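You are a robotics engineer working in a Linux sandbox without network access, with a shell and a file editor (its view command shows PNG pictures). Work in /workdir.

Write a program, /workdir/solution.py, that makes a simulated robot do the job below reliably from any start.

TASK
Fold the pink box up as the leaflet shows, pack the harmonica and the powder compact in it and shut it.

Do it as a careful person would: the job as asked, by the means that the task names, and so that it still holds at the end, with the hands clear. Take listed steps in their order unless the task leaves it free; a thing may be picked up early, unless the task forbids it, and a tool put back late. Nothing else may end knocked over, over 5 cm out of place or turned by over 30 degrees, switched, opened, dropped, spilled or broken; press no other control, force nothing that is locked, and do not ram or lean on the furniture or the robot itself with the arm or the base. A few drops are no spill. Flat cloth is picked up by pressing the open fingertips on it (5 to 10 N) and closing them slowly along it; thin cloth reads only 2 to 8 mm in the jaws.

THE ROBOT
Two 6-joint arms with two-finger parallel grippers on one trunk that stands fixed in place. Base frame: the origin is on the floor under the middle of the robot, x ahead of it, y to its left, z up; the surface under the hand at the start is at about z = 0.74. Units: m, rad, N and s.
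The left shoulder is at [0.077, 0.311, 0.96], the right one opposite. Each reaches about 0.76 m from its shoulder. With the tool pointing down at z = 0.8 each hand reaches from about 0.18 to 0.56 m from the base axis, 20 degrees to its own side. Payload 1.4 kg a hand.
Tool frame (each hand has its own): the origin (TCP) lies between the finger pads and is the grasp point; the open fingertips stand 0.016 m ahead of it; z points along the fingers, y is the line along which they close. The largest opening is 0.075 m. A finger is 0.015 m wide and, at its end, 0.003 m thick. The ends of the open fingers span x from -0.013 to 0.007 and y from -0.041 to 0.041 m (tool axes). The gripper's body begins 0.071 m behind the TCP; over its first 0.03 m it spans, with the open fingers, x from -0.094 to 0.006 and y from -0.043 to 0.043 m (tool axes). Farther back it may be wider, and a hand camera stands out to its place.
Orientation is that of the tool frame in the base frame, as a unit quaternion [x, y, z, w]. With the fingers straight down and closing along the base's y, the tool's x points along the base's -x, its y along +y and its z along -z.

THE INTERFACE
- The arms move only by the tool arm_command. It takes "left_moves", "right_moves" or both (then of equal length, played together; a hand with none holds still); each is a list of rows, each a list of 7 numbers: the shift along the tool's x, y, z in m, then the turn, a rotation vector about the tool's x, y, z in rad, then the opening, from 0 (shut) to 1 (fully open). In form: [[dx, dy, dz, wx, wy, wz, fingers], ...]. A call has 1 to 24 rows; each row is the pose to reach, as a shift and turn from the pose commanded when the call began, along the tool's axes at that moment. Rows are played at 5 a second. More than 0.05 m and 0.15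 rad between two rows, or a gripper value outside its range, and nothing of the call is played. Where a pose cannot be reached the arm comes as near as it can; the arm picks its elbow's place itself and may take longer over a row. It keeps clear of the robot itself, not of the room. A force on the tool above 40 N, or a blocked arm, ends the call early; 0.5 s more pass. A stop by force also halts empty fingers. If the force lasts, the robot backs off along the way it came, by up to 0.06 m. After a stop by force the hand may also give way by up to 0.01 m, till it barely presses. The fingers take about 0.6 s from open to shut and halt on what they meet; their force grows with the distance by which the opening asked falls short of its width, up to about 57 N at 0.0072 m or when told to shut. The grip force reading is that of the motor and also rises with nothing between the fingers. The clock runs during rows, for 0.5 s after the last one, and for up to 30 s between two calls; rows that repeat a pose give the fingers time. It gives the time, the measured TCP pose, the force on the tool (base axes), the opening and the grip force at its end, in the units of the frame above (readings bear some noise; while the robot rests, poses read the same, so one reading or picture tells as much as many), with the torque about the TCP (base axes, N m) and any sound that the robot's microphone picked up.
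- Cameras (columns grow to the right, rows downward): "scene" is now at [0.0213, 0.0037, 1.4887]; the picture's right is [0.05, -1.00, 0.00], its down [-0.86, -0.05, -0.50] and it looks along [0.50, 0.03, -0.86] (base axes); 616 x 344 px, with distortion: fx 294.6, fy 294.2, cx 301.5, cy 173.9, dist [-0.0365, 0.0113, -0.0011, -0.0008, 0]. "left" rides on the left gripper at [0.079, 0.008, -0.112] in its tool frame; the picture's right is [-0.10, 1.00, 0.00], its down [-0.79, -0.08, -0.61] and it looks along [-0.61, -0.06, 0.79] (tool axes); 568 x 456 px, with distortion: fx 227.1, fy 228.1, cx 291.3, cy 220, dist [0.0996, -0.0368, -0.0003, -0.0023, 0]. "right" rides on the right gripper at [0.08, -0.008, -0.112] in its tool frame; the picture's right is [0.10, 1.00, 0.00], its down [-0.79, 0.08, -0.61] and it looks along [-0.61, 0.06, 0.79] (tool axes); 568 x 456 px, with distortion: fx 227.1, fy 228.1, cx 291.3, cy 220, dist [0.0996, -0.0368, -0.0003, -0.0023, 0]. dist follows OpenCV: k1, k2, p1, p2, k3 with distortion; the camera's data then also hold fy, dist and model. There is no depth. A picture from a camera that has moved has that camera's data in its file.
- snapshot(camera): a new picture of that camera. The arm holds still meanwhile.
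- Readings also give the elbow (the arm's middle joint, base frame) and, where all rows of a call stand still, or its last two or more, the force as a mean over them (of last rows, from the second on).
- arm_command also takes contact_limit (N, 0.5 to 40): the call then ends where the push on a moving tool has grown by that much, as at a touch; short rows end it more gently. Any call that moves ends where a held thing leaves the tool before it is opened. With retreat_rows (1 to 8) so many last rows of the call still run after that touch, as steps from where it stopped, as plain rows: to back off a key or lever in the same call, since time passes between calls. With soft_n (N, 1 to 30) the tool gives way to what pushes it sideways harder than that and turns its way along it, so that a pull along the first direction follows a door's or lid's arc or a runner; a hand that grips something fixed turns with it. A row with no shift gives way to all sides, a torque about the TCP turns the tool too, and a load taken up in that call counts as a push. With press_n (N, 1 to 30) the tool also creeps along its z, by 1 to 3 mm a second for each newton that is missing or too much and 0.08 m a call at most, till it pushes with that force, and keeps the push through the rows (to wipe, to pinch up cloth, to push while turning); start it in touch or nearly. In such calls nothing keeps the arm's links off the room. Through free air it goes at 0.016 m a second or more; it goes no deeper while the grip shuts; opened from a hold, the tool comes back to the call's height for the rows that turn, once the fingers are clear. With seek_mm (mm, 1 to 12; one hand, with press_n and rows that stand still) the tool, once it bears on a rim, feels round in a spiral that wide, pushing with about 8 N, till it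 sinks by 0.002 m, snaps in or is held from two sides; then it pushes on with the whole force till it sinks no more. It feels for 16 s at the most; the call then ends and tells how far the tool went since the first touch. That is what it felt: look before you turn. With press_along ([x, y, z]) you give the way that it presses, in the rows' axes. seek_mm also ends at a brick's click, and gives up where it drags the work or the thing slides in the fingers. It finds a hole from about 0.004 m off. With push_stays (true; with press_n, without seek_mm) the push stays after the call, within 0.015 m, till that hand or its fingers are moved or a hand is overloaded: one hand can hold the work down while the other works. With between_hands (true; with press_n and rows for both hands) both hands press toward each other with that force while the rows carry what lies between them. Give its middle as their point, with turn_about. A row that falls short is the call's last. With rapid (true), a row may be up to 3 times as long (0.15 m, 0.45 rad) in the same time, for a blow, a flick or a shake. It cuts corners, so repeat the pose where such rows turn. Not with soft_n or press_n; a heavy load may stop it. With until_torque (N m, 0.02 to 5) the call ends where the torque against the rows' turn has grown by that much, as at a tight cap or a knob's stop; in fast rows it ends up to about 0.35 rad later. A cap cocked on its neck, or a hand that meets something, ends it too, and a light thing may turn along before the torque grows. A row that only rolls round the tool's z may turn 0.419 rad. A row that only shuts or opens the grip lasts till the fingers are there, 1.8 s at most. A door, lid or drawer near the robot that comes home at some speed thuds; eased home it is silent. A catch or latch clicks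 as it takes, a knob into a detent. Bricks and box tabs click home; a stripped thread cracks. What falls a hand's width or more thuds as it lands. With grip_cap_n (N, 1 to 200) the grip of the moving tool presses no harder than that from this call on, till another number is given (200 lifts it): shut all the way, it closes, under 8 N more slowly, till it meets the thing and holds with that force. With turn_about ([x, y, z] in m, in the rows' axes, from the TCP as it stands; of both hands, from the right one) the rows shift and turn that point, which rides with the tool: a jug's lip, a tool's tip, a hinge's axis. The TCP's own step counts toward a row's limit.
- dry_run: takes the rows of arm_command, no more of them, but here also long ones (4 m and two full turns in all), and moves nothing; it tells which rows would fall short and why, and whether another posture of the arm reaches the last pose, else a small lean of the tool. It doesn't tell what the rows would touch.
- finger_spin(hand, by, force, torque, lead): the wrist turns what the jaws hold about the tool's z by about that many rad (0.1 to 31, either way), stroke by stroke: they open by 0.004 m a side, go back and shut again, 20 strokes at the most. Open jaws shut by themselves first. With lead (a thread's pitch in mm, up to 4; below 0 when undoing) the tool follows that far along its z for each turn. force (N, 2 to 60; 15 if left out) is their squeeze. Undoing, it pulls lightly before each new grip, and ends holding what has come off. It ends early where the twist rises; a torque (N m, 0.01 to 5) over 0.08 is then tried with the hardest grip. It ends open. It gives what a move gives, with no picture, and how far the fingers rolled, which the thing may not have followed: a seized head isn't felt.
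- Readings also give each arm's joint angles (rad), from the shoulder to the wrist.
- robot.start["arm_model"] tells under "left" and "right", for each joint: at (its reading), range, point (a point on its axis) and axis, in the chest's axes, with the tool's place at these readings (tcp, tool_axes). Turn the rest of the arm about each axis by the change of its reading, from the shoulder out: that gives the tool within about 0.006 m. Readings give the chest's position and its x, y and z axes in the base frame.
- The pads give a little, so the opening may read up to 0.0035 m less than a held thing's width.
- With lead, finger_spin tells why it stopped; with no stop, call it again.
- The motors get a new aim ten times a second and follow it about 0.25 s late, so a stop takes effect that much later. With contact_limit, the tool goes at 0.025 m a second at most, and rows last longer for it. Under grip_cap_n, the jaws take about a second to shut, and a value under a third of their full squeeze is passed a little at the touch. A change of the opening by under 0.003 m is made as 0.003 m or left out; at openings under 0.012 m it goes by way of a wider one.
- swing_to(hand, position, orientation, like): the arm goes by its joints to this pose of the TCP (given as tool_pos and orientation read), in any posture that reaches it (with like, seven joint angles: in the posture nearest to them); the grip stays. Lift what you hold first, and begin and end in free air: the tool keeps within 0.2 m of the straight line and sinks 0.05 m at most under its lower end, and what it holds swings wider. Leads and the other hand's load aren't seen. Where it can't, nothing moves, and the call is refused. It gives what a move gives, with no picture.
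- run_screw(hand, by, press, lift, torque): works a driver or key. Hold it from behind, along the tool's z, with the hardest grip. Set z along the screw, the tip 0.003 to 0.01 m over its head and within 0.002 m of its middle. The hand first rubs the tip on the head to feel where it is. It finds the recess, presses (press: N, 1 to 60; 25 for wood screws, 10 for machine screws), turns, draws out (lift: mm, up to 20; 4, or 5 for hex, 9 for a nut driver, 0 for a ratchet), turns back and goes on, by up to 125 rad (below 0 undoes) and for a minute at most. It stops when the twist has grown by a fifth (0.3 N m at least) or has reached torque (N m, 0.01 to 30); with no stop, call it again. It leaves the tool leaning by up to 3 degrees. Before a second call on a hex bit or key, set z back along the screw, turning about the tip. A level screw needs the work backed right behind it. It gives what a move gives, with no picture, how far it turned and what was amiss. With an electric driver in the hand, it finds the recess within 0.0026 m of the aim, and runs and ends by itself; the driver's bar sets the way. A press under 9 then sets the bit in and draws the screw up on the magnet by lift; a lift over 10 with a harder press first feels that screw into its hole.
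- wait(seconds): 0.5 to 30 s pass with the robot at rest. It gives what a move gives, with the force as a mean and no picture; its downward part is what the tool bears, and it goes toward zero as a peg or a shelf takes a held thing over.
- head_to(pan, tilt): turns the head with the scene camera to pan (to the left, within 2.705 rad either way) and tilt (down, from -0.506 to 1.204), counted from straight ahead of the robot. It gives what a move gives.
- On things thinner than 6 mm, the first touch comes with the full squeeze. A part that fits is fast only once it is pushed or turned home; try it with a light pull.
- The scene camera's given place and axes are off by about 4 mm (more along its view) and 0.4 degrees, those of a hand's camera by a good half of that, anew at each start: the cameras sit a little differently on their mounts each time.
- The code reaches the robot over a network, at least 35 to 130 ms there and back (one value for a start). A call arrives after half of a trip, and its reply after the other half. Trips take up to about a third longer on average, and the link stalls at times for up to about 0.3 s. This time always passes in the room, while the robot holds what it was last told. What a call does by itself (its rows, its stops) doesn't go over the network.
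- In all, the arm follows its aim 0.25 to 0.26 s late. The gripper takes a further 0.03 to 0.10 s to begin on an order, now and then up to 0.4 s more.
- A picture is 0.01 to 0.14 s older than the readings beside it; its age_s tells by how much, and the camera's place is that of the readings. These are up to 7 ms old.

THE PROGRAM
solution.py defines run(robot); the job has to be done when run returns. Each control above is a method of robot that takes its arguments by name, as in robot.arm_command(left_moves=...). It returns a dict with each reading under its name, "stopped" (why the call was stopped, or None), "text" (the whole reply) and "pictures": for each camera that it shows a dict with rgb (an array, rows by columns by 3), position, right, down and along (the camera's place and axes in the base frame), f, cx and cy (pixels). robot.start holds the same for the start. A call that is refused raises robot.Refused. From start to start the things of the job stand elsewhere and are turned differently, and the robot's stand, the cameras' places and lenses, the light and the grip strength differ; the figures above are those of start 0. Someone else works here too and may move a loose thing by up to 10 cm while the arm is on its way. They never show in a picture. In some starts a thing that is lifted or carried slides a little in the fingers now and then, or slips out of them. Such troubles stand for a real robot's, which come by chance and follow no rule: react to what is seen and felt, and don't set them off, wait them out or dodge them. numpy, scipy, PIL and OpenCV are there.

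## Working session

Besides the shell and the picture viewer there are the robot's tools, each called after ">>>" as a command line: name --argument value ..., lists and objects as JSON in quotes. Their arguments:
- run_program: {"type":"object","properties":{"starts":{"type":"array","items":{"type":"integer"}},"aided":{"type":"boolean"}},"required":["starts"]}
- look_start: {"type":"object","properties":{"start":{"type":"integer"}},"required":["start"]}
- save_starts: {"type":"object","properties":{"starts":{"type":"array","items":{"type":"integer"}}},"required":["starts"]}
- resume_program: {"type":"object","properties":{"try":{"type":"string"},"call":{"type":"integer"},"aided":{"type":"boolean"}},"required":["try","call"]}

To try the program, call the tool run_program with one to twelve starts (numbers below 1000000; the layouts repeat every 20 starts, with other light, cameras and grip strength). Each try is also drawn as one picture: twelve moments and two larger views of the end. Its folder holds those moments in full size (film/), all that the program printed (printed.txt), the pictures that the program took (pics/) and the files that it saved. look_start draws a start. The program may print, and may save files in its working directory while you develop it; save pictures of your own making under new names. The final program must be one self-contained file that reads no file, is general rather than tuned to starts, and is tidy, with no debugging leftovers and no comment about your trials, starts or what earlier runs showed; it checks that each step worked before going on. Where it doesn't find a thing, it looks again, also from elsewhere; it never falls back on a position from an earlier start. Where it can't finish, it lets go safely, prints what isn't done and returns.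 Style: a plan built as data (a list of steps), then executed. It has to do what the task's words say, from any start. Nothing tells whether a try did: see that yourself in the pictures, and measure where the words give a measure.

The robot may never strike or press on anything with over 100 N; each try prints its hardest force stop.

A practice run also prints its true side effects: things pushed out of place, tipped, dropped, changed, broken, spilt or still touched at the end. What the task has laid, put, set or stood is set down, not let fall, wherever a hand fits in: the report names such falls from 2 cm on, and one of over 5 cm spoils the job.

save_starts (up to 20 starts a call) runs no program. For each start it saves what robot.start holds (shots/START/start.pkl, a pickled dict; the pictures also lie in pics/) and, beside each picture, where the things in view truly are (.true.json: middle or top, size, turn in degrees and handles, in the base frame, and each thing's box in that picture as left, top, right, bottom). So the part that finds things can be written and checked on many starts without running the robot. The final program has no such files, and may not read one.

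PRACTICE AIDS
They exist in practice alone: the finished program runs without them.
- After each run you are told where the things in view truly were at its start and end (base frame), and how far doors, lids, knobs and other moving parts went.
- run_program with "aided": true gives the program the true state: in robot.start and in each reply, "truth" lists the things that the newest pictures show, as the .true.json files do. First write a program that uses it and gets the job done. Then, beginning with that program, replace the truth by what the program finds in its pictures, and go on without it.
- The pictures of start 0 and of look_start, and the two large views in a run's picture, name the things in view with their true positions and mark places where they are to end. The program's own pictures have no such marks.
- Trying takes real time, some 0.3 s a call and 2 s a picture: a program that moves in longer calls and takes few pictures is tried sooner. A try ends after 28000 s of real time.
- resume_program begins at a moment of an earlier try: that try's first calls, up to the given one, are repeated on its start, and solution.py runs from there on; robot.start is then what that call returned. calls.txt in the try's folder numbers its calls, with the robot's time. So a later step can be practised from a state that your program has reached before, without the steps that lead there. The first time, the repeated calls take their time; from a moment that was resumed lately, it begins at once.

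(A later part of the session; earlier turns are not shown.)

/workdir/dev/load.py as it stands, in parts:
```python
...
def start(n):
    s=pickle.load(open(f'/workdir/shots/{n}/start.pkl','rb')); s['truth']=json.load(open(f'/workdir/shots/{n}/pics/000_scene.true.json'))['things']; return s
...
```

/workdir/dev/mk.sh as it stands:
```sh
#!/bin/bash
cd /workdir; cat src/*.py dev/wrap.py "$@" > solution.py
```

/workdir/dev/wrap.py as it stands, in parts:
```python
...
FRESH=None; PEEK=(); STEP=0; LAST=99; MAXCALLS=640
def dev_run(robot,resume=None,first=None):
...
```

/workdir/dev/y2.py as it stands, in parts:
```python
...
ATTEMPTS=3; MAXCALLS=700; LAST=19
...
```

>>> run_program --starts '[307,316,303,314,317,212,318]' --aided true

```text
start 307: the program ran to its end; ended at 637 s after 375 calls; force stops 1, the hardest at 40 N; side effects: none; picture: runs/118_start307/film.png
truly, at the start (base frame, m): pink box middle [0.341, 0.164, 0.741], turned 8.0 degrees; harmonica middle [0.581, 0.31, 0.749], turned -76.0 degrees; pink box inside top [0.34, 0.166, 0.743], turned 8.0 degrees; powder compact middle [0.593, -0.073, 0.748], turned -75.0 degrees; cedar block middle [0.295, -0.335, 0.779], turned -73.0 degrees; brush middle [0.37, -0.335, 0.784], turned -88.0 degrees; folded grey shorts middle [0.336, -0.332, 0.763], turned -89.0 degrees; folded black shorts middle [0.323, -0.342, 0.747], turned -91.0 degrees; pink box right lid wing middle [0.411, 0.386, 0.741], turned to 0.0 degrees (shut 90.0, open 0.0); pink box lid middle [0.313, 0.369, 0.741], turned to 0.0 degrees (shut 90.0, open 0.0); pink box back wall middle [0.326, 0.269, 0.741], turned to -0.0 degrees (shut 90.0, open 0.0); pink box right back ear middle [0.437, 0.28, 0.741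], turned to 0.0 degrees (shut 90.0, open 0.0); pink box lid flap middle [0.3, 0.465, 0.741], turned to 0.0 degrees (shut 90.0, open 0.0); pink box left lid wing middle [0.214, 0.359, 0.741], turned to 0.0 degrees (shut 90.0, open 0.0); pink box left back ear middle [0.217, 0.251, 0.741], turned to 0.0 degrees (shut 90.0, open 0.0); pink box right side middle [0.451, 0.179, 0.741], turned to -0.0 degrees (shut 90.0, open 0.0)
truly, at the end (base frame, m): pink box middle [0.368, 0.019, 0.741], turned -4.0 degrees; harmonica middle [0.581, 0.31, 0.749], turned -76.0 degrees; pink box inside top [0.368, 0.021, 0.743], turned -4.0 degrees; powder compact middle [0.593, -0.073, 0.748], turned -75.0 degrees; cedar block middle [0.295, -0.335, 0.779], turned -73.0 degrees; brush middle [0.37, -0.335, 0.784], turned -88.0 degrees; folded grey shorts middle [0.336, -0.332, 0.763], turned -89.0 degrees; folded black shorts middle [0.323, -0.342, 0.747], turned -91.0 degrees; pink box lid flap middle [0.386, 0.304, 0.766], turned to 74.6 degrees (shut 90.0, open 0.0); pink box left lid wing middle [0.307, 0.234, 0.764], turned to 97.3 degrees (shut 90.0, open 0.0); pink box lid middle [0.381, 0.226, 0.741], turned to -0.0 degrees (shut 90.0, open 0.0); pink box right lid wing middle [0.455, 0.225, 0.764], turned to 98.1 degrees (shut 90.0, open 0.0); cedar ring middle [0.335, 0.605, 0.79], turned -81.0 degrees; folded orange t-shirt middle [0.336, 0.61, 0.771], turned -89.0 degrees; folded red t-shirt middle [0.335, 0.602, 0.75], turned -91.0 degrees; pink box left back ear middle [0.32, 0.096, 0.771], turned to 90.0 degrees (shut 90.0, open 0.0)
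truly, parts that move: pink box right lid wing turns from 90 (shut) to 0 (open) degrees: 0 at the start, 0 to 172 on the way, 98.1 at the end; pink box lid turns from 90 (shut) to 0 (open) degrees: 0 at the start, -1.2 to 2.5 on the way, -0 at the end; pink box back wall turns from 90 (shut) to 0 (open) degrees: -0 at the start, -3.5 to 0.8 on the way, -0 at the end; pink box right back ear turns from 90 (shut) to 0 (open) degrees: 0 at the start, -29.4 to 172.1 on the way, 90.4 at the end; pink box lid flap turns from 90 (shut) to 0 (open) degrees: 0 at the start, 0 to 138.8 on the way, 74.6 at the end; pink box left lid wing turns from 90 (shut) to 0 (open) degrees: 0 at the start, 0 to 172 on the way, 97.3 at the end; pink box left back ear turns from 90 (shut) to 0 (open) degrees: 0 at the start, -32.3 to 172.1 on the way, 90 at the end; pink box right side turns from 90 (shut) to 0 (open) degrees: -0 at the start, -0 to 149.7 on the way, 90.6 at the end
#271 Trouble while trying to fold the near wing: the left arm's move ended early: stopped in row 2 (left hand): the force on the tool passed its limit at 40 N (the readings are from after the stop); the commanded pose is now the measured one
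#368 reached the end 368

start 316: the program ran to its end; ended at 638 s after 381 calls; force stops 0; side effects: none; picture: runs/118_start316/film.png
truly, at the start (base frame, m): pink box middle [0.419, 0.035, 0.741], turned -14.0 degrees; harmonica middle [0.587, 0.359, 0.749], turned -105.0 degrees; pink box inside top [0.42, 0.037, 0.743], turned -14.0 degrees; powder compact middle [0.61, -0.089, 0.748], turned -106.0 degrees; cedar ring middle [0.335, 0.605, 0.79], turned -81.0 degrees; folded orange t-shirt middle [0.336, 0.61, 0.771], turned -89.0 degrees; folded red t-shirt middle [0.335, 0.602, 0.75], turned -91.0 degrees; brush middle [0.37, -0.335, 0.784], turned -88.0 degrees; cedar block middle [0.295, -0.335, 0.779], turned -73.0 degrees; folded grey shorts middle [0.336, -0.332, 0.763], turned -89.0 degrees; folded black shorts middle [0.323, -0.342, 0.747], turned -91.0 degrees; green t-shirt middle [0.57, -0.301, 0.776], its own corners (two of the hem, then the upper outer ends) [[0.491, -0.305, 0.745], [0.563, -0.297, 0.745], [0.619, -0.399, 0.745], [0.515, -0.224, 0.745]], the middle of its top edge [0.654, -0.324, 0.749], 21% lying open; blue shorts middle [0.571, 0.58, 0.775], its own corners (two of the hem, then the upper outer ends) [[0.522, 0.596, 0.745], [0.564, 0.48, 0.745], [0.605, 0.529, 0.745], [0.602, 0.573, 0.745]], the middle of its top edge [0.665, 0.609, 0.749], 26% lying open; white tray middle [0.567, -0.31, 0.765], turned -90.0 degrees; tub middle [0.567, 0.58, 0.777], turned -90.0 degrees; pink box lid flap middle [0.494, 0.329, 0.741], turned to 0.0 degrees (shut 90.0, open 0.0)
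truly, at the end (base frame, m): pink box middle [0.377, 0.011, 0.742], turned -5.0 degrees; harmonica middle [0.587, 0.359, 0.749], turned -105.0 degrees; pink box inside top [0.378, 0.013, 0.743], turned -5.0 degrees; powder compact middle [0.61, -0.089, 0.748], turned -106.0 degrees; cedar block middle [0.295, -0.335, 0.779], turned -73.0 degrees; brush middle [0.37, -0.335, 0.784], turned -88.0 degrees; folded grey shorts middle [0.336, -0.332, 0.763], turned -89.0 degrees; folded black shorts middle [0.323, -0.342, 0.747], turned -91.0 degrees; pink box lid flap middle [0.402, 0.296, 0.765], turned to 74.4 degrees (shut 90.0, open 0.0); pink box left lid wing middle [0.321, 0.228, 0.764], turned to 96.3 degrees (shut 90.0, open 0.0); pink box lid middle [0.395, 0.218, 0.741], turned to 0.0 degrees (shut 90.0, open 0.0); pink box right lid wing middle [0.469, 0.215, 0.764], turned to 97.9 degrees (shut 90.0, open 0.0); cedar ring middle [0.335, 0.605, 0.79], turned -81.0 degrees; folded orange t-shirt middle [0.336, 0.61, 0.771], turned -89.0 degrees; folded red t-shirt middle [0.335, 0.602, 0.75], turned -91.0 degrees; pink box left back ear middle [0.332, 0.089, 0.771], turned to 90.1 degrees (shut 90.0, open 0.0)
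truly, parts that move: pink box lid flap turns from 90 (shut) to 0 (open) degrees: 0 at the start, 0 to 136.8 on the way, 74.4 at the end; pink box inner wall turns from 90 (shut) to 0 (open) degrees: -0 at the start, -0 to 101.7 on the way, 86.3 at the end; pink box left lid wing turns from 90 (shut) to 0 (open) degrees: 0 at the start, 0 to 172 on the way, 96.3 at the end; pink box left back ear turns from 90 (shut) to 0 (open) degrees: 0 at the start, -38.6 to 172.1 on the way, 90.1 at the end; pink box lid turns from 90 (shut) to 0 (open) degrees: 0 at the start, -0.3 to 3 on the way, 0 at the end; pink box back wall turns from 90 (shut) to 0 (open) degrees: -0 at the start, -4.2 to 0.4 on the way, -0 at the end; pink box left side turns from 90 (shut) to 0 (open) degrees: -0 at the start, -0 to 151.8 on the way, 89.7 at the end; pink box left front ear turns from 90 (shut) to 0 (open) degrees: -0 at the start, -38.3 to 163.3 on the way, 89.6 at the end
#374 reached the end 374

start 303: the program ran to its end; ended at 614 s after 355 calls; force stops 0; side effects: none; picture: runs/118_start303/film.png
truly, at the start (base frame, m): pink box middle [0.347, -0.032, 0.741], turned -8.0 degrees; harmonica middle [0.588, 0.159, 0.749], turned -125.0 degrees; pink box inside top [0.347, -0.031, 0.743], turned -8.0 degrees; powder compact middle [0.582, -0.267, 0.748], turned -119.0 degrees; cedar ring middle [0.335, 0.405, 0.79], turned -81.0 degrees; cedar block middle [0.295, -0.535, 0.779], turned -73.0 degrees; folded orange t-shirt middle [0.336, 0.41, 0.771], turned -89.0 degrees; brush middle [0.37, -0.535, 0.784], turned -88.0 degrees; folded grey shorts middle [0.336, -0.532, 0.763], turned -89.0 degrees; folded red t-shirt middle [0.335, 0.402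, 0.75], turned -91.0 degrees; folded black shorts middle [0.323, -0.542, 0.747], turned -91.0 degrees; pink box lid flap middle [0.389, 0.268, 0.741], turned to 0.0 degrees (shut 90.0, open 0.0); pink box left lid wing middle [0.278, 0.19, 0.741], turned to 0.0 degrees (shut 90.0, open 0.0); pink box inner wall middle [0.323, -0.202, 0.741], turned to -0.0 degrees (shut 90.0, open 0.0); blue shorts middle [0.571, 0.38, 0.775], its own corners (two of the hem, then the upper outer ends) [[0.522, 0.396, 0.745], [0.564, 0.28, 0.745], [0.605, 0.329, 0.745], [0.602, 0.373, 0.745]], the middle of its top edge [0.665, 0.409, 0.749], 26% lying open; tub middle [0.567, 0.38, 0.777], turned -90.0 degrees
truly, at the end (base frame, m): pink box middle [0.374, -0.144, 0.741], turned -5.0 degrees; harmonica middle [0.588, 0.159, 0.749], turned -125.0 degrees; pink box inside top [0.375, -0.143, 0.743], turned -5.0 degrees; powder compact middle [0.582, -0.267, 0.748], turned -119.0 degrees; cedar ring middle [0.335, 0.405, 0.79], turned -81.0 degrees; folded orange t-shirt middle [0.336, 0.41, 0.771], turned -89.0 degrees; folded red t-shirt middle [0.335, 0.402, 0.75], turned -91.0 degrees; pink box wall top middle [0.368, -0.218, 0.8], turned to 90.6 degrees (shut 90.0, open 0.0); pink box front wall middle [0.368, -0.221, 0.771], turned to 89.5 degrees (shut 90.0, open 0.0); pink box inner wall middle [0.369, -0.214, 0.771], turned to 88.7 degrees (shut 90.0, open 0.0); cedar block middle [0.295, -0.535, 0.779], turned -73.0 degrees; brush middle [0.37, -0.535, 0.784], turned -88.0 degrees; pink box right front ear middle [0.42, -0.222, 0.771], turned to 89.6 degrees (shut 90.0, open 0.0); folded grey shorts middle [0.336, -0.532, 0.763], turned -89.0 degrees; folded black shorts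 middle [0.323, -0.542, 0.747], turned -91.0 degrees; pink box left side middle [0.293, -0.138, 0.771], turned to 89.5 degrees (shut 90.0, open 0.0)
truly, parts that move: pink box lid flap turns from 90 (shut) to 0 (open) degrees: 0 at the start, 0 to 143.5 on the way, 76.5 at the end; pink box left lid wing turns from 90 (shut) to 0 (open) degrees: 0 at the start, 0 to 172 on the way, 96.8 at the end; pink box inner wall turns from 90 (shut) to 0 (open) degrees: -0 at the start, -0 to 108.7 on the way, 88.7 at the end; pink box wall top turns from 90 (shut) to 0 (open) degrees: -0 at the start, -0.4 to 97.2 on the way, 90.6 at the end; pink box front wall turns from 90 (shut) to 0 (open) degrees: -0 at the start, -0.6 to 90.6 on the way, 89.5 at the end; pink box left front ear turns from 90 (shut) to 0 (open) degrees: -0 at the start, -35.5 to 162.1 on the way, 89.6 at the end; pink box lid turns from 90 (shut) to 0 (open) degrees: 0 at the start, -1.1 to 2.3 on the way, -0 at the end; pink box back wall turns from 90 (shut) to 0 (open) degrees: -0 at the start, -1.3 to 0.8 on the way, 0 at the end
#348 reached the end 348

start 314: the program ran to its end; ended at 484 s after 292 calls; force stops 0; side effects: harmonica was dropped, not set down; harmonica was let fall 9 cm into its place; picture: runs/118_start314/film.png
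truly, at the start (base frame, m): pink box middle [0.357, 0.058, 0.741], turned 36.0 degrees; harmonica middle [0.548, 0.211, 0.749], turned -112.0 degrees; pink box inside top [0.356, 0.059, 0.743], turned 36.0 degrees; powder compact middle [0.597, -0.151, 0.748], turned -85.0 degrees; cedar block middle [0.295, -0.435, 0.779], turned -73.0 degrees; cedar ring middle [0.335, 0.505, 0.79], turned -81.0 degrees; brush middle [0.37, -0.435, 0.784], turned -88.0 degrees; folded grey shorts middle [0.336, -0.432, 0.763], turned -89.0 degrees; folded orange t-shirt middle [0.336, 0.51, 0.771], turned -89.0 degrees; folded black shorts middle [0.323, -0.442, 0.747], turned -91.0 degrees; folded red t-shirt middle [0.335, 0.502, 0.75], turned -91.0 degrees; pink box lid flap middle [0.179, 0.304, 0.741], turned to 0.0 degrees (shut 90.0, open 0.0); pink box right lid wing middle [0.314, 0.287, 0.741], turned to 0.0 degrees (shut 90.0, open 0.0); pink box lid middle [0.236, 0.226, 0.741], turned to -0.0 degrees (shut 90.0, open 0.0); green t-shirt middle [0.57, -0.401, 0.776], its own corners (two of the hem, then the upper outer ends) [[0.491, -0.405, 0.745], [0.563, -0.397, 0.745], [0.619, -0.499, 0.745], [0.515, -0.324, 0.745]], the middle of its top edge [0.654, -0.424, 0.749], 21% lying open; white tray middle [0.567, -0.41, 0.765], turned -90.0 degrees
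truly, at the end (base frame, m): pink box middle [0.359, 0.036, 0.742], turned 18.0 degrees; harmonica middle [0.584, 0.178, 0.749], turned -112.0 degrees; pink box inside top [0.358, 0.038, 0.743], turned 18.0 degrees; powder compact middle [0.597, -0.151, 0.748], turned -85.0 degrees; cedar block middle [0.295, -0.435, 0.779], turned -73.0 degrees; brush middle [0.37, -0.435, 0.784], turned -88.0 degrees; folded grey shorts middle [0.336, -0.432, 0.763], turned -89.0 degrees; cedar ring middle [0.335, 0.505, 0.79], turned -81.0 degrees; pink box lid flap middle [0.265, 0.325, 0.742], turned to 0.2 degrees (shut 90.0, open 0.0); folded black shorts middle [0.323, -0.442, 0.747], turned -91.0 degrees; folded orange t-shirt middle [0.336, 0.51, 0.771], turned -89.0 degrees; pink box lid middle [0.295, 0.233, 0.741], turned to 0.1 degrees (shut 90.0, open 0.0); pink box right lid wing middle [0.389, 0.267, 0.742], turned to 0.2 degrees (shut 90.0, open 0.0); folded red t-shirt middle [0.335, 0.502, 0.75], turned -91.0 degrees; pink box left lid wing middle [0.199, 0.206, 0.742], turned to 0.2 degrees (shut 90.0, open 0.0); pink box right back ear middle [0.386, 0.121, 0.771], turned to 91.0 degrees (shut 90.0, open 0.0)
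truly, parts that move: pink box lid flap turns from 90 (shut) to 0 (open) degrees: 0 at the start, 0 to 0.3 on the way, 0.2 at the end; pink box right lid wing turns from 90 (shut) to 0 (open) degrees: 0 at the start, 0 to 0.3 on the way, 0.2 at the end; pink box lid turns from 90 (shut) to 0 (open) degrees: -0 at the start, -0.3 to 0.9 on the way, 0.1 at the end; pink box right back ear turns from 90 (shut) to 0 (open) degrees: 0 at the start, -29.8 to 172 on the way, 91 at the end; pink box back wall turns from 90 (shut) to 0 (open) degrees: -0 at the start, -1.3 to 0.8 on the way, -0.1 at the end; pink box right side turns from 90 (shut) to 0 (open) degrees: -0 at the start, -0 to 149.7 on the way, 89.3 at the end; pink box front wall turns from 90 (shut) to 0 (open) degrees: -0 at the start, -0.5 to 90.6 on the way, 89.6 at the end; pink box left side turns from 90 (shut) to 0 (open) degrees: -0 at the start, -0 to 152.3 on the way, 89.6 at the end
#266 Trouble while trying to make room for the lid: the harmonica is not in the jaws
#283 Trouble while trying to make room for the lid: the harmonica is not in the jaws
#292 CRASH in 17 v is job.hold and v is not None),None),
    ~~~~~~~~~~~^^^^^^^^^^^^^^^^^^^^^^^^^^^^^^^^^^^^^^^^^^^^^^^^^^^^^^^^^^^^^^^^^^^^^^^^^^^^^^^^^^^^^^^^^^^^^^^^^^^^^^^^^^^^^^^^^^^^^^^^^^^^^^^^^^^^^^^^^^^^^^^^^^^^^^^^^^^^^^^^^^^^^^^^^^^^^^^^^^^^^^^^^^^^^^^^^^^^^^^^^^^^^^^^^^^^^^^^^^^^^^^^^^^^^^^^^^^^^^^^^
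        job={k:v for k,v in job.__dict__.items() if k not in('robot','belief','hands','sight','first','hold')}),open(f'state_{job.robot.n}.pkl','wb'))
        ^^^^^^^^^^^^^^^^^^^^^^^^^^^^^^^^^^^^^^^^^^^^^^^^^^^^^^^^^^^^^^^^^^^^^^^^^^^^^^^^^^^^^^^^^^^^^^^^^^^^^^^^^^^^^^^^^^^^^^^^^^^^^^^^^^^^^^^^^^^^^^
_pickle.PicklingError: Can't pickle <class '<run_path>.Grasp'>: import of module '<run_path>' failed

start 317: the program ran to its end; ended at 707 s after 396 calls; force stops 0; side effects: none; picture: runs/118_start317/film.png
truly, at the start (base frame, m): pink box middle [0.337, 0.015, 0.741], turned 13.0 degrees; harmonica middle [0.53, 0.145, 0.749], turned -82.0 degrees; pink box inside top [0.336, 0.017, 0.743], turned 13.0 degrees; powder compact middle [0.559, -0.231, 0.748], turned -105.0 degrees; pink box back wall middle [0.314, 0.119, 0.741], turned to -0.0 degrees (shut 90.0, open 0.0); pink box right back ear middle [0.423, 0.139, 0.741], turned to 0.0 degrees (shut 90.0, open 0.0); pink box lid middle [0.292, 0.218, 0.741], turned to 0.0 degrees (shut 90.0, open 0.0); pink box right lid wing middle [0.388, 0.242, 0.741], turned to 0.0 degrees (shut 90.0, open 0.0); cedar block middle [0.245, -0.485, 0.779], turned -73.0 degrees; brush middle [0.32, -0.485, 0.784], turned -88.0 degrees; folded grey shorts middle [0.286, -0.482, 0.763], turned -89.0 degrees; pink box right side middle [0.445, 0.039, 0.741], turned to -0.0 degrees (shut 90.0, open 0.0); folded black shorts middle [0.273, -0.492, 0.747], turned -91.0 degrees; pink box left back ear middle [0.206, 0.091, 0.741], turned to 0.0 degrees (shut 90.0, open 0.0); pink box left lid wing middle [0.194, 0.199, 0.741], turned to 0.0 degrees (shut 90.0, open 0.0); pink box lid flap middle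 [0.271, 0.311, 0.741], turned to 0.0 degrees (shut 90.0, open 0.0)
truly, at the end (base frame, m): pink box middle [0.368, -0.105, 0.741], turned -3.0 degrees; harmonica middle [0.555, 0.147, 0.749], turned -91.0 degrees; pink box inside top [0.368, -0.103, 0.743], turned -3.0 degrees; powder compact middle [0.559, -0.231, 0.748], turned -105.0 degrees; cedar ring middle [0.285, 0.455, 0.79], turned -81.0 degrees; folded orange t-shirt middle [0.286, 0.46, 0.771], turned -89.0 degrees; brush middle [0.32, -0.485, 0.784], turned -88.0 degrees; cedar block middle [0.245, -0.485, 0.779], turned -73.0 degrees; folded red t-shirt middle [0.285, 0.452, 0.75], turned -91.0 degrees; folded grey shorts middle [0.286, -0.482, 0.763], turned -89.0 degrees; pink box wall top middle [0.364, -0.179, 0.801], turned to 82.4 degrees (shut 90.0, open 0.0); folded black shorts middle [0.273, -0.492, 0.747], turned -91.0 degrees; pink box front wall middle [0.363, -0.182, 0.771], turned to 89.6 degrees (shut 90.0, open 0.0); pink box inner wall middle [0.364, -0.175, 0.772], turned to 96.9 degrees (shut 90.0, open 0.0); pink box lid flap middle [0.384, 0.179, 0.766], turned to 76.1 degrees (shut 90.0, open 0.0); pink box right front ear middle [0.415, -0.181, 0.771], turned to 89.6 degrees (shut 90.0, open 0.0)
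truly, parts that move: pink box back wall turns from 90 (shut) to 0 (open) degrees: -0 at the start, -1.3 to 1.5 on the way, 0 at the end; pink box right back ear turns from 90 (shut) to 0 (open) degrees: 0 at the start, -42.2 to 172 on the way, 90.6 at the end; pink box lid turns from 90 (shut) to 0 (open) degrees: 0 at the start, -2.1 to 1.9 on the way, -0 at the end; pink box right lid wing turns from 90 (shut) to 0 (open) degrees: 0 at the start, 0 to 172 on the way, 98.2 at the end; pink box right side turns from 90 (shut) to 0 (open) degrees: -0 at the start, -0 to 153.2 on the way, 90.2 at the end; pink box left back ear turns from 90 (shut) to 0 (open) degrees: 0 at the start, -40.3 to 172.1 on the way, 90.8 at the end; pink box left lid wing turns from 90 (shut) to 0 (open) degrees: 0 at the start, 0 to 172 on the way, 96.7 at the end; pink box lid flap turns from 90 (shut) to 0 (open) degrees: 0 at the start, 0 to 141.2 on the way, 76.1 at the end
#389 reached the end 389

start 212: the program ran to its end; ended at 620 s after 356 calls; force stops 0; side effects: none; picture: runs/118_start212/film.png
truly, at the start (base frame, m): pink box middle [0.345, -0.061, 0.741], turned 7.0 degrees; harmonica middle [0.579, 0.163, 0.749], turned -152.0 degrees; pink box inside top [0.345, -0.059, 0.743], turned 7.0 degrees; powder compact middle [0.607, -0.176, 0.748], turned -69.0 degrees; cedar ring middle [0.335, 0.455, 0.79], turned -81.0 degrees; folded orange t-shirt middle [0.336, 0.46, 0.771], turned -89.0 degrees; folded red t-shirt middle [0.335, 0.452, 0.75], turned -91.0 degrees; cedar block middle [0.295, -0.485, 0.779], turned -73.0 degrees; brush middle [0.37, -0.485, 0.784], turned -88.0 degrees; folded grey shorts middle [0.336, -0.482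, 0.763], turned -89.0 degrees; folded black shorts middle [0.323, -0.492, 0.747], turned -91.0 degrees; pink box lid flap middle [0.306, 0.24, 0.741], turned to 0.0 degrees (shut 90.0, open 0.0); blue shorts middle [0.571, 0.43, 0.775], its own corners (two of the hem, then the upper outer ends) [[0.522, 0.446, 0.745], [0.564, 0.33, 0.745], [0.605, 0.378, 0.745], [0.602, 0.423, 0.745]], the middle of its top edge [0.665, 0.459, 0.749], 26% lying open; tub middle [0.567, 0.43, 0.777], turned -90.0 degrees; pink box lid middle [0.319, 0.145, 0.741], turned to 0.0 degrees (shut 90.0, open 0.0); pink box inner wall middle [0.367, -0.231, 0.741], turned to -0.0 degrees (shut 90.0, open 0.0)
truly, at the end (base frame, m): pink box middle [0.372, -0.102, 0.741], turned -5.0 degrees; harmonica middle [0.572, 0.16, 0.749], turned -90.0 degrees; pink box inside top [0.372, -0.1, 0.743], turned -5.0 degrees; powder compact middle [0.607, -0.176, 0.748], turned -69.0 degrees; cedar ring middle [0.335, 0.455, 0.79], turned -81.0 degrees; folded orange t-shirt middle [0.336, 0.46, 0.771], turned -89.0 degrees; cedar block middle [0.295, -0.485, 0.779], turned -73.0 degrees; brush middle [0.37, -0.485, 0.784], turned -88.0 degrees; folded grey shorts middle [0.336, -0.482, 0.763], turned -89.0 degrees; folded red t-shirt middle [0.335, 0.452, 0.75], turned -91.0 degrees; pink box wall top middle [0.366, -0.175, 0.8], turned to 90.5 degrees (shut 90.0, open 0.0); folded black shorts middle [0.323, -0.492, 0.747], turned -91.0 degrees; pink box front wall middle [0.366, -0.179, 0.771], turned to 89.5 degrees (shut 90.0, open 0.0); pink box inner wall middle [0.366, -0.172, 0.771], turned to 88.8 degrees (shut 90.0, open 0.0); pink box lid flap middle [0.395, 0.182, 0.766], turned to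 76.1 degrees (shut 90.0, open 0.0); pink box right front ear middle [0.418, -0.179, 0.771], turned to 89.6 degrees (shut 90.0, open 0.0)
truly, parts that move: pink box lid flap turns from 90 (shut) to 0 (open) degrees: 0 at the start, 0 to 141.4 on the way, 76.1 at the end; pink box lid turns from 90 (shut) to 0 (open) degrees: 0 at the start, -0.2 to 0.9 on the way, -0 at the end; pink box inner wall turns from 90 (shut) to 0 (open) degrees: -0 at the start, -0 to 103.5 on the way, 88.8 at the end; pink box wall top turns from 90 (shut) to 0 (open) degrees: -0 at the start, -0.5 to 97 on the way, 90.5 at the end; pink box left front ear turns from 90 (shut) to 0 (open) degrees: -0 at the start, -32.8 to 161.9 on the way, 89.6 at the end; pink box front wall turns from 90 (shut) to 0 (open) degrees: -0 at the start, -0.4 to 90.5 on the way, 89.5 at the end; pink box back wall turns from 90 (shut) to 0 (open) degrees: -0 at the start, -1.3 to 0.3 on the way, -0 at the end; pink box right back ear turns from 90 (shut) to 0 (open) degrees: 0 at the start, -36 to 172.1 on the way, 90.7 at the end
#349 reached the end 349

start 318: the program ran to its end; ended at 464 s after 277 calls; force stops 0; side effects: harmonica was dropped, not set down; harmonica was let fall 5 cm into its place; picture: runs/118_start318/film.png
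truly, at the start (base frame, m): pink box middle [0.34, -0.044, 0.741], turned 12.0 degrees; harmonica middle [0.511, 0.229, 0.749], turned -52.0 degrees; pink box inside top [0.34, -0.042, 0.743], turned 12.0 degrees; powder compact middle [0.546, -0.201, 0.748], turned -85.0 degrees; brush middle [0.32, -0.435, 0.784], turned -88.0 degrees; cedar block middle [0.245, -0.435, 0.779], turned -73.0 degrees; pink box right lid wing middle [0.393, 0.183, 0.741], turned to 0.0 degrees (shut 90.0, open 0.0); folded grey shorts middle [0.286, -0.432, 0.763], turned -89.0 degrees; pink box lid middle [0.296, 0.159, 0.741], turned to 0.0 degrees (shut 90.0, open 0.0); folded black shorts middle [0.273, -0.442, 0.747], turned -91.0 degrees; pink box lid flap middle [0.276, 0.253, 0.741], turned to 0.0 degrees (shut 90.0, open 0.0); pink box right back ear middle [0.427, 0.08, 0.741], turned to 0.0 degrees (shut 90.0, open 0.0); pink box back wall middle [0.318, 0.06, 0.741], turned to -0.0 degrees (shut 90.0, open 0.0); pink box left lid wing middle [0.199, 0.142, 0.741], turned to 0.0 degrees (shut 90.0, open 0.0); green t-shirt middle [0.52, -0.401, 0.776], its own corners (two of the hem, then the upper outer ends) [[0.441, -0.405, 0.745], [0.513, -0.397, 0.745], [0.569, -0.499, 0.745], [0.465, -0.324, 0.745]], the middle of its top edge [0.604, -0.424, 0.749], 21% lying open; pink box left back ear middle [0.21, 0.033, 0.741], turned to 0.0 degrees (shut 90.0, open 0.0)
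truly, at the end (base frame, m): pink box middle [0.368, 0.021, 0.741], turned 19.0 degrees; harmonica middle [0.53, 0.24, 0.753], turned -55.0 degrees; pink box inside top [0.367, 0.023, 0.743], turned 19.0 degrees; powder compact middle [0.546, -0.201, 0.748], turned -85.0 degrees; brush middle [0.32, -0.435, 0.784], turned -88.0 degrees; cedar block middle [0.245, -0.435, 0.779], turned -73.0 degrees; folded grey shorts middle [0.286, -0.432, 0.763], turned -89.0 degrees; cedar ring middle [0.285, 0.505, 0.79], turned -81.0 degrees; pink box lid flap middle [0.271, 0.309, 0.742], turned to 0.2 degrees (shut 90.0, open 0.0); folded black shorts middle [0.273, -0.442, 0.747], turned -91.0 degrees; folded orange t-shirt middle [0.286, 0.51, 0.771], turned -89.0 degrees; folded red t-shirt middle [0.285, 0.502, 0.75], turned -91.0 degrees; pink box lid middle [0.302, 0.218, 0.741], turned to -0.0 degrees (shut 90.0, open 0.0); pink box right lid wing middle [0.395, 0.253, 0.742], turned to 0.2 degrees (shut 90.0, open 0.0); green t-shirt middle [0.52, -0.401, 0.776], its own corners (two of the hem, then the upper outer ends) [[0.441, -0.405, 0.745], [0.513, -0.397, 0.745], [0.569, -0.499, 0.745], [0.465, -0.324, 0.745]], the middle of its top edge [0.604, -0.424, 0.749], 21% lying open; pink box left lid wing middle [0.207, 0.19, 0.742], turned to 0.2 degrees (shut 90.0, open 0.0)
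truly, parts that move: pink box right lid wing turns from 90 (shut) to 0 (open) degrees: 0 at the start, 0 to 0.2 on the way, 0.2 at the end; pink box lid turns from 90 (shut) to 0 (open) degrees: 0 at the start, -0.6 to 1.8 on the way, -0 at the end; pink box lid flap turns from 90 (shut) to 0 (open) degrees: 0 at the start, 0 to 0.3 on the way, 0.2 at the end; pink box right back ear turns from 90 (shut) to 0 (open) degrees: 0 at the start, -29.5 to 172.1 on the way, 90.6 at the end; pink box back wall turns from 90 (shut) to 0 (open) degrees: -0 at the start, -1.3 to 0.4 on the way, 0 at the end; pink box left lid wing turns from 90 (shut) to 0 (open) degrees: 0 at the start, 0 to 0.3 on the way, 0.2 at the end; pink box left back ear turns from 90 (shut) to 0 (open) degrees: 0 at the start, -33.5 to 172.1 on the way, 90.6 at the end; pink box inner wall turns from 90 (shut) to 0 (open) degrees: -0 at the start, -0 to 110.5 on the way, 89.4 at the end
#268 Trouble while trying to make room for the lid: the harmonica is not in the jaws
#277 CRASH in 17 v is job.hold and v is not None),None),
    ~~~~~~~~~~~^^^^^^^^^^^^^^^^^^^^^^^^^^^^^^^^^^^^^^^^^^^^^^^^^^^^^^^^^^^^^^^^^^^^^^^^^^^^^^^^^^^^^^^^^^^^^^^^^^^^^^^^^^^^^^^^^^^^^^^^^^^^^^^^^^^^^^^^^^^^^^^^^^^^^^^^^^^^^^^^^^^^^^^^^^^^^^^^^^^^^^^^^^^^^^^^^^^^^^^^^^^^^^^^^^^^^^^^^^^^^^^^^^^^^^^^^^^^^^^^^
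        job={k:v for k,v in job.__dict__.items() if k not in('robot','belief','hands','sight','first','hold')}),open(f'state_{job.robot.n}.pkl','wb'))
        ^^^^^^^^^^^^^^^^^^^^^^^^^^^^^^^^^^^^^^^^^^^^^^^^^^^^^^^^^^^^^^^^^^^^^^^^^^^^^^^^^^^^^^^^^^^^^^^^^^^^^^^^^^^^^^^^^^^^^^^^^^^^^^^^^^^^^^^^^^^^^^
_pickle.PicklingError: Can't pickle <class '<run_path>.Grasp'>: import of module '<run_path>' failed
```

```bash
cd /workdir; for r in 314 318 317 212; do echo "--- $r"; awk '/== 16/{f=1} /== 17/{f=0} f' runs/118_start$r/log.txt | cut -c1-220; done
```

```text
--- 314
== 16 make room for the lid @252 t=426.8
#253 let_go:7 r at [-32 -74  93] off [ 0 -1  0] o [0 0 0] F [ 0  0 -1] gap 42.8 g0
#254 let_go:8 r at [ -32 -102  125] off [0 1 0] o [0 0 0] F [1 1 0] gap 42.8 g0
    middle_of_table 36
    seek [543.  206.5  67. ]
    free_spot [559.  206.5 135. ]
    best_grasp (67, 16, 0)
#259 take:6 l at [232 111  70] off [0 0 1] o [0 0 0] F [2 0 2] gap 75.1 g0
    seek [545.5 207.5  67. ]
#261 take:18 l at [236 111  30] off [1 0 2] o [0 0 0] F [0 0 2] gap 59.2 g0
#262 take:20 l at [235 111   5] off [0 0 1] o [0 0 0] F [0 1 1] gap 59.2 g0
#263 take:21 l at [236 110   5] off [ 1 -1  0] o [0 0 0] F [ 1 -1  1] gap 26.5 g21
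    best_grasp (-45, 16, 0)
  #264 STOP stopped in row 6 (left hand): the held thing left the tool; the commanded pose is now the measured one
  #265 swing_to left [1. 0. 1.]
#266 carry:4 l at [236 111 106] off [-1  1 -4] o [0 0 0] F [-3  2 -3] gap 0.0 g19
PRINT Trouble while trying to make room for the lid: the harmonica is not in the jaws
#267 let_go:7 l at [236 111 105] off [ 1  1 -1] o [0 0 0] F [ 0 -1  0] gap 0.0 g19
#268 let_go:8 l at [235 139 124] off [ 0  0 -1] o [0 0 0] F [ 6 -3  1] gap 0.0 g19
  #270 swing_to left [ 0. -0. -0.]
  #271 swing_to right [0. 0. 0.]
#272 s(270, 278) box(359,36,18) err[-5.9 -5.3 -0.6] harm[543. 210. 749.]y-121
    middle_of_table 34
    seek [538.5 203.5  58.4]
    free_spot [554.5 211.5 135. ]
    best_grasp (58, 8, 0)
#276 take:6 l at [229 110  70] off [1 0 0] o [0 0 0] F [-1  1  1] gap 75.1 g0
    seek [541.  206.   60.2]
#278 take:18 l at [230 112  27] off [-2  2 -2] o [0 0 0] F [-6  3  0] gap 59.2 g0
#279 take:20 l at [232 111   5] off [1 0 1] o [0 0 0] F [-2  1  2] gap 59.2 g0
#280 take:21 l at [233 111   3] off [ 1  0 -2] o [0 0 0] F [-4  1  1] gap 26.5 g22
    best_grasp (-45, 8, 7)
  #281 STOP stopped in row 9 (left hand): the held thing left the tool; the commanded pose is now the measured one
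  #282 swing_to left [ 0. -0.  1.]
#283 carry:4 l at [233 111 112] off [0 1 2] o [0 0 0] F [-4  1 -2] gap 0.0 g20
PRINT Trouble while trying to make room for the lid: the harmonica is not in the jaws
#284 let_go:7 l at [232 110 111] off [ 0  0 -1] o [0 0 0] F [ 6 -2  0] gap 0.0 g20
#285 let_go:8 l at [231 139 124] off [-1 -1 -1] o [0 0 0] F [ 8 -3  0] gap 0.0 g20
  #287 swing_to left [ 0. -0. -0.]
  #288 swing_to right [0. 0. 0.]
#289 s(272, 291) box(359,36,18) err[-5.9 -5.6 -0.6] harm[584. 178. 749.]y-112t180
    middle_of_table 34
    seek [577.5 172.   67. ]
    free_spot None
    seek [ 594.  -156.5    0. ]
    free_spot None
--- 318
== 16 make room for the lid @254 t=435.2
#255 let_go:7 r at [-31 -70 101] off [2 0 1] o [0 0 0] F [-2 -2  1] gap 43.4 g0
#256 let_go:8 r at [-32 -99 127] off [1 1 2] o [0 0 0] F [1 1 0] gap 43.4 g0
    middle_of_table 36
    seek [501.  227.5 130.6]
    free_spot [533.  235.5 135. ]
    best_grasp (-49, 8, 0)
#261 take:6 l at [192 158  69] off [-2  0  0] o [0 0 0] F [ 0 -1  2] gap 74.9 g0
    seek [506.5 231.5 127.2]
#263 take:18 l at [198 160  29] off [-2  0  0] o [0 0 0] F [-2  1  2] gap 58.7 g0
#264 take:20 l at [200 161   4] off [0 0 0] o [0 0 0] F [0 0 1] gap 58.7 g0
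#265 take:21 l at [199 161   3] off [-1  1 -1] o [0 0 0] F [0 0 2] gap 26.4 g24
    best_grasp (-45, 8, 0)
  #266 STOP stopped in row 9 (left hand): the held thing left the tool; the commanded pose is now the measured one
  #267 swing_to left [-0. -0.  0.]
#268 carry:4 l at [200 162 110] off [0 0 0] o [0 0 0] F [-1 -1 -4] gap 0.0 g39
PRINT Trouble while trying to make room for the lid: the harmonica is not in the jaws
#269 let_go:7 l at [198 164 109] off [-1  0 -1] o [0 0 0] F [-3  1  1] gap 0.0 g39
#270 let_go:8 l at [199 193 125] off [ 0 -1  0] o [0 0 0] F [ 5 -3  1] gap 0.0 g39
  #272 swing_to left [-0. -0. -0.]
  #273 swing_to right [0. 0. 0.]
#274 s(272, 306) box(368,21,19) err[-6.3 -2.4 -0.5] harm[530. 240. 753.]y-55t90
    middle_of_table 36
    seek [525.  238.  125.5]
    free_spot None
    seek [ 540.  -201.5    0. ]
    free_spot None
--- 317
== 16 make room for the lid @238 t=429.0
#239 let_go:7 r at [-29 -68  98] off [ 0 -1  0] o [0 0 0] F [ 2  1 -2] gap 43.2 g0
#240 let_go:8 r at [-28 -95 127] off [0 2 2] o [0 0 0] F [-2 -1 -2] gap 43.2 g0
    middle_of_table -14
    seek [532.5 143.5  96.3]
    free_spot [564.5 143.5  90. ]
    best_grasp (-84, 24, 0)
#245 take:6 l at [209  72  71] off [ 0 -4  1] o [-1  0  0] F [0 1 2] gap 74.8 g0
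    seek [536.5 141.5  98. ]
#247 take:18 l at [211  70  29] off [-1 -3  0] o [-1  0 -1] F [-4  4  1] gap 58.8 g0
#248 take:20 l at [213  69   8] off [ 2 -4  3] o [-1  0  0] F [2 0 0] gap 58.8 g0
#249 take:21 l at [214  70   7] off [ 2 -3  2] o [0 0 0] F [0 0 2] gap 26.4 g22
    best_grasp (-90, 24, 7)
#250 carry:4 l at [213  69 107] off [ 0  0 -3] o [0 0 0] F [-2  2 -3] gap 26.4 g21
#252 set_down:4 l at [239  63  22] off [ 1 -2  0] o [0 0 0] F [ 0 -1  1] gap 26.4 g22
#253 set_down:7 l at [236  65   7] off [-2  0  1] o [0 0 0] F [0 1 4] gap 26.4 g22
#254 set_down:8 l at [241  61   9] off [ 3 -4  3] o [ 0 -1  0] F [-2  1  2] gap 41.2 g0
#255 set_down:10 l at [240  64 115] off [ 1  0 -1] o [0 0 0] F [ 1 -2 -2] gap 41.2 g0
    seek [559.5 145.   89.4]
    free_spot None
    seek [ 565.5 -234.5    0. ]
    free_spot None
--- 212
== 16 make room for the lid @240 t=420.6
#241 let_go:7 r at [-33 -68 100] off [0 0 1] o [0 0 0] F [ 0  0 -2] gap 43.0 g0
#242 let_go:8 r at [-32 -95 126] off [1 2 1] o [0 0 0] F [4 1 0] gap 43.0 g0
    middle_of_table -8
    seek [574.5 163.   27.5]
    free_spot [574.5 163.   90. ]
    best_grasp (28, 24, 0)
#247 take:6 l at [260  83  69] off [-2  0 -1] o [0 0 0] F [-1  1  2] gap 75.0 g0
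    seek [578.5 165.5  27.5]
#249 take:18 l at [266  86  29] off [0 2 1] o [0 0 0] F [ 3 -3  1] gap 59.0 g0
#250 take:20 l at [264  86   6] off [-2  2  1] o [0 1 0] F [-3  3  3] gap 58.7 g0
#251 take:21 l at [268  84   6] off [1 0 1] o [0 0 0] F [-3  2  2] gap 26.5 g22
    best_grasp (90, 24, -14)
#252 carry:4 l at [264  86 103] off [-4  2 -7] o [1 1 0] F [-5  6 -3] gap 26.5 g23
#254 set_down:4 l at [260  83  21] off [-2  0 -3] o [0 0 0] F [ 1 -1  1] gap 26.5 g22
#255 set_down:7 l at [259  84   9] off [-3  1  1] o [1 1 0] F [-2  1  5] gap 26.5 g23
#256 set_down:8 l at [266  81  12] off [ 4 -2  4] o [ 0 -1  0] F [-1  1  3] gap 41.0 g0
#257 set_down:10 l at [262  85 114] off [ 0  2 -4] o [1 0 0] F [ 0  0 -2] gap 41.0 g0
    seek [568.5 163.   89.4]
    free_spot None
    seek [ 607.5 -173.     0. ]
    free_spot None
```

```bash
cd /workdir; for r in runs/118_*; do echo "${r#runs/}: $(awk '/== 15/{f=1} /== 16/{f=0} f' $r/log.txt | grep -o -E '(rim|inner)=[0-9]+|! heard.*|stroke|extra|off box| off$' | tr '\n' ' ')"; done; grep -l -E "not in the jaws|left the tool|thud" runs/*/log.txt runs/*/printed.txt | tr '\n' ' '
```

```text
118_start212: inner=103 rim=77 ! heard: click, click stroke inner=89 rim=91 extra off box 
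118_start303: inner=109 rim=72 ! heard: click, click stroke inner=89 rim=90 extra off box 
118_start307: inner=106 rim=74 ! heard: click, click stroke inner=89 rim=91 extra inner=85 rim=94 off box 
118_start314: inner=100 rim=80 inner=100 rim=80 extra off box 
118_start316: inner=101 rim=80 ! heard: click, click stroke inner=85 rim=94 extra off box 
118_start317: inner=100 rim=80 extra off box 
118_start318: inner=110 rim=70 ! heard: click, click stroke inner=90 rim=90 extra off box 
runs/074_start0/log.txt runs/079_start3/log.txt runs/079_start8/log.txt runs/081_start0/log.txt runs/081_start2/log.txt runs/081_start3/log.txt runs/081_start6/log.txt runs/081_start7/log.txt runs/083_start20/log.txt runs/083_start22/log.txt runs/083_start25/log.txt runs/083_start26/log.txt runs/083_start30/log.txt runs/083_start32/log.txt runs/083_start36/log.txt runs/084_start20/log.txt runs/089_start24/log.txt runs/091_start24/log.txt runs/092_start20/log.txt runs/094_start20/log.txt runs/097_start48/log.txt runs/097_start51/log.txt runs/097_start53/log.txt runs/097_start55/log.txt runs/097_start57/log.txt runs/097_start58/log.txt runs/098_start43/log.txt runs/098_start47/log.txt runs/098_start48/log.txt runs/098_start51/log.txt runs/098_start54/log.txt runs/098_start55/log.txt runs/098_start58/log.txt runs/098_start59/log.txt runs/100_start115/log.txt runs/106_start100/log.txt runs/108_start133/log.txt runs/108_start153/log.txt runs/118_start307/log.txt runs/118_start314/log.txt runs/118_start316/log.txt runs/118_start317/log.txt runs/118_start318/log.txt runs/025_start10/printed.txt runs/051_start10/printed.txt runs/055_start10/printed.txt runs/057_start10/printed.txt runs/058_start10/printed.txt runs/059_start10/printed.txt runs/060_start10/printed.txt runs/081_start3/printed.txt runs/099_start115/printed.txt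 runs/107_start135/printed.txt runs/117_start302/printed.txt runs/117_start307/printed.txt runs/118_start314/printed.txt runs/118_start318/printed.txt 
```

```bash
cd /workdir; sed -i "s/'sight','first','hold')})/'sight','first','hold','taken','unsettled')})/" dev/wrap.py; cat > dev/x1.py <<'EOF'
LAST=23; ATTEMPTS=3; FRESH=True; MAXCALLS=800
def run(robot):
    t=next(t for t in robot.start['truth'] if t['name']=='powder compact')
    dev_run(robot,('118_start314',252) if t['centre'][0]>.57 else ('118_start318',254))
EOF
dev/mk.sh dev/x1.py; tail -3 runs/118_start314/calls.txt runs/118_start318/calls.txt; awk '/== 14/{f=1} /== 16/{f=0} f' runs/118_start317/log.txt | cut -c1-160 | grep -v "^#.*roll_in\|push:"; grep -B3 -A3 STOP runs/118_start307/log.txt | cut -c1-200
```

```text
== 14 roll the inner wall in @205 t=378.3
#210 r(111, 186) box(363,4,22) err[3.2 0.8 0.4] rim=3/4 fe-=89/86 inner=23/32 front=84/82 fe+=89/87
  #214 STOP stopped in row 2 (right hand): the held thing left the tool; the commanded pose is now the measured one
  #215 swing_to right [ 0. -0. -0.]
  #215 STOP stopped (right hand): the held thing left the tool; the commanded pose is now the measured one
  #223 ! heard: click, click
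== 15 press the tabs home @223 t=402.2
#224 let_go:7 l at [82 26 38] off [ 0 -4  2] o [-1  0 -1] F [0 2 1] gap 34.0 g0
#225 let_go:8 l at [ 83  57 128] off [ 2 -3  3] o [-1  0  0] F [ 1 -4 -1] gap 34.0 g0
#228 seat_tabs:10 l at [ 62 -57  97] off [ 0 -1  4] o [-1  0  0] F [ 2 -1  0] gap 0.0 g45
#229 l(39, 51) box(360,7,22) err[ 5.3 -9.8 -0.9] front=90/90 inner=100/92 rim=80/88
#230 touch_down:2 l at [ 60 -71  79] off [-2  0  4] o [-1  0  0] F [-5  7  0] gap 0.0 g45
#231 touch_down:4 l at [ 63 -72  68] off [ 1 -1  5] o [ 0 -1  0] F [ 3 -2 10] gap 0.0 g46
#232 seat_tabs:20 l at [ 62 -70  65] off [0 1 2] o [ 0 -1  0] F [ 0  0 22] gap 0.0 g45
#233 extra box(360,7,22)
#234 seat_tabs:21 l at [ 61 -57  93] off [-1 -1  0] o [0 0 0] F [ 6 -9 -1] gap 0.0 g45
#235 off box(360,7,22)
#236 seat_tabs:22 l at [ 64  -3 144] off [ 2 -2  1] o [-1  0 -1] F [ 4 -4  0] gap 0.0 g45
#238 seat_tabs:24 r at [-28 -67  99] off [ 0 -1  0] o [0 0 0] F [-3 -2 -2] gap 43.2 g0
#213 push:2 r at [-38 -69  76] off [ 0 -4 -3] o [-1  0  0] F [-1 -8  5] gap 35.5 g0
#214 push:2 r at [-38 -66  72] off [ 0 -5 -2] o [-1  1  0] F [ -3 -10   9] gap 29.6 g0
#215 push:2 r at [-37 -57  63] off [ 1 -2 -3] o [-1 -1  0] F [-2 -4  5] gap 24.6 g4
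  #216 STOP stopped in row 2 (right hand): the held thing left the tool; the commanded pose is now the measured one
  #217 swing_to right [ 1. -0.  1.]
#219 push:2 r at [-37 -56  60] off [ 1 -2  4] o [-1  0  0] F [ 2 -4 10] gap 22.2 g3
#220 push:2 r at [-37 -54  47] off [ 1 -1  2] o [-1  0  0] F [-4 -6  9] gap 22.1 g3
--
#267 pry_up:17 l at [-55 225  15] off [ 3 -1  0] o [ 0 -1  0] F [ 4 -1 -2] gap 74.7 g0
#268 touch_down:2 l at [-55 224  16] off [ 3 -2  1] o [0 0 0] F [3 0 0] gap 74.7 g0
#269 touch_down:4 l at [-66 228   2] off [-9  2 -1] o [0 2 0] F [ 6  1 25] gap 74.1 g0
  #270 STOP stopped in row 2 (left hand): the force on the tool passed its limit at 40 N (the readings are from after the stop); the commanded pose is now the mea
  #271 swing_to left [ 0. -0.  0.]
#271 pry_up:9 l at [-63 229   5] off [0 0 0] o [0 0 0] F [-2  1  0] gap 68.8 g0
PRINT Trouble while trying to fold the near wing: the left arm's move ended early: stopped in row 2 (left hand): the force on the tool passed its limit at 40 N (the readings are from after the stop); tail: option used in invalid context -- 3
```

>>> resume_program --try "118_start314" --call 292 --aided true

```text
start 314: the program ran to its end; ended at 901 s after 247 calls; force stops 1, the hardest at 40 N; side effects: none; picture: runs/119_start314/film.png
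truly, at the start (base frame, m): pink box middle [0.357, 0.058, 0.741], turned 36.0 degrees; harmonica middle [0.548, 0.211, 0.749], turned -112.0 degrees; pink box inside top [0.356, 0.059, 0.743], turned 36.0 degrees; powder compact middle [0.597, -0.151, 0.748], turned -85.0 degrees; cedar block middle [0.295, -0.435, 0.779], turned -73.0 degrees; cedar ring middle [0.335, 0.505, 0.79], turned -81.0 degrees; brush middle [0.37, -0.435, 0.784], turned -88.0 degrees; folded grey shorts middle [0.336, -0.432, 0.763], turned -89.0 degrees; folded orange t-shirt middle [0.336, 0.51, 0.771], turned -89.0 degrees; folded black shorts middle [0.323, -0.442, 0.747], turned -91.0 degrees; folded red t-shirt middle [0.335, 0.502, 0.75], turned -91.0 degrees; pink box lid flap middle [0.179, 0.304, 0.741], turned to 0.0 degrees (shut 90.0, open 0.0); pink box right lid wing middle [0.314, 0.287, 0.741], turned to 0.0 degrees (shut 90.0, open 0.0); pink box lid middle [0.236, 0.226, 0.741], turned to -0.0 degrees (shut 90.0, open 0.0); green t-shirt middle [0.57, -0.401, 0.776], its own corners (two of the hem, then the upper outer ends) [[0.491, -0.405, 0.745], [0.563, -0.397, 0.745], [0.619, -0.499, 0.745], [0.515, -0.324, 0.745]], the middle of its top edge [0.654, -0.424, 0.749], 21% lying open; white tray middle [0.567, -0.41, 0.765], turned -90.0 degrees
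truly, at the end (base frame, m): pink box middle [0.379, -0.055, 0.741], turned -5.0 degrees; harmonica middle [0.38, -0.028, 0.752], turned 176.0 degrees; cedar block middle [0.295, -0.435, 0.779], turned -73.0 degrees; brush middle [0.37, -0.435, 0.784], turned -88.0 degrees; folded grey shorts middle [0.336, -0.432, 0.763], turned -89.0 degrees; folded black shorts middle [0.323, -0.442, 0.747], turned -91.0 degrees; cedar ring middle [0.335, 0.505, 0.79], turned -81.0 degrees; folded orange t-shirt middle [0.336, 0.51, 0.771], turned -89.0 degrees; folded red t-shirt middle [0.335, 0.502, 0.75], turned -91.0 degrees; pink box wall top middle [0.372, -0.128, 0.801], turned to 84.7 degrees (shut 90.0, open 0.0); pink box left front ear middle [0.32, -0.123, 0.771], turned to 89.6 degrees (shut 90.0, open 0.0); pink box front wall middle [0.371, -0.131, 0.771], turned to 89.5 degrees (shut 90.0, open 0.0); pink box inner wall middle [0.372, -0.124, 0.772], turned to 94.6 degrees (shut 90.0, open 0.0); pink box lid flap middle [0.372, -0.12, 0.776], turned to 87.9 degrees (shut 90.0, open 0.0); green t-shirt middle [0.57, -0.401, 0.776], its own corners (two of the hem, then the upper outer ends) [[0.491, -0.405, 0.745], [0.563, -0.397, 0.745], [0.619, -0.499, 0.745], [0.515, -0.324, 0.745]], the middle of its top edge [0.654, -0.424, 0.749], 21% lying open; white tray middle [0.567, -0.41, 0.765], turned -90.0 degrees
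truly, parts that move: pink box lid flap turns from 90 (shut) to 0 (open) degrees: 0 at the start, 0 to 139.7 on the way, 87.9 at the end; pink box right lid wing turns from 90 (shut) to 0 (open) degrees: 0 at the start, 0 to 172 on the way, 98 at the end; pink box lid turns from 90 (shut) to 0 (open) degrees: -0 at the start, -3.4 to 92.8 on the way, 91.9 at the end; pink box right back ear turns from 90 (shut) to 0 (open) degrees: 0 at the start, -29.8 to 172 on the way, 89.5 at the end; pink box back wall turns from 90 (shut) to 0 (open) degrees: -0 at the start, -2.4 to 90.4 on the way, 87.9 at the end; pink box right side turns from 90 (shut) to 0 (open) degrees: -0 at the start, -0 to 149.7 on the way, 89.7 at the end; pink box front wall turns from 90 (shut) to 0 (open) degrees: -0 at the start, -0.5 to 90.6 on the way, 89.5 at the end; pink box left side turns from 90 (shut) to 0 (open) degrees: -0 at the start, -0 to 152.3 on the way, 89.7 at the end
#292 Trouble while trying to fold the near wing: the left arm's move ended early: stopped in row 4 (left hand): the force on the tool passed its limit at 40 N (the readings are from after the stop); the commanded pose is now the measured one
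#498 reached the end 498
```

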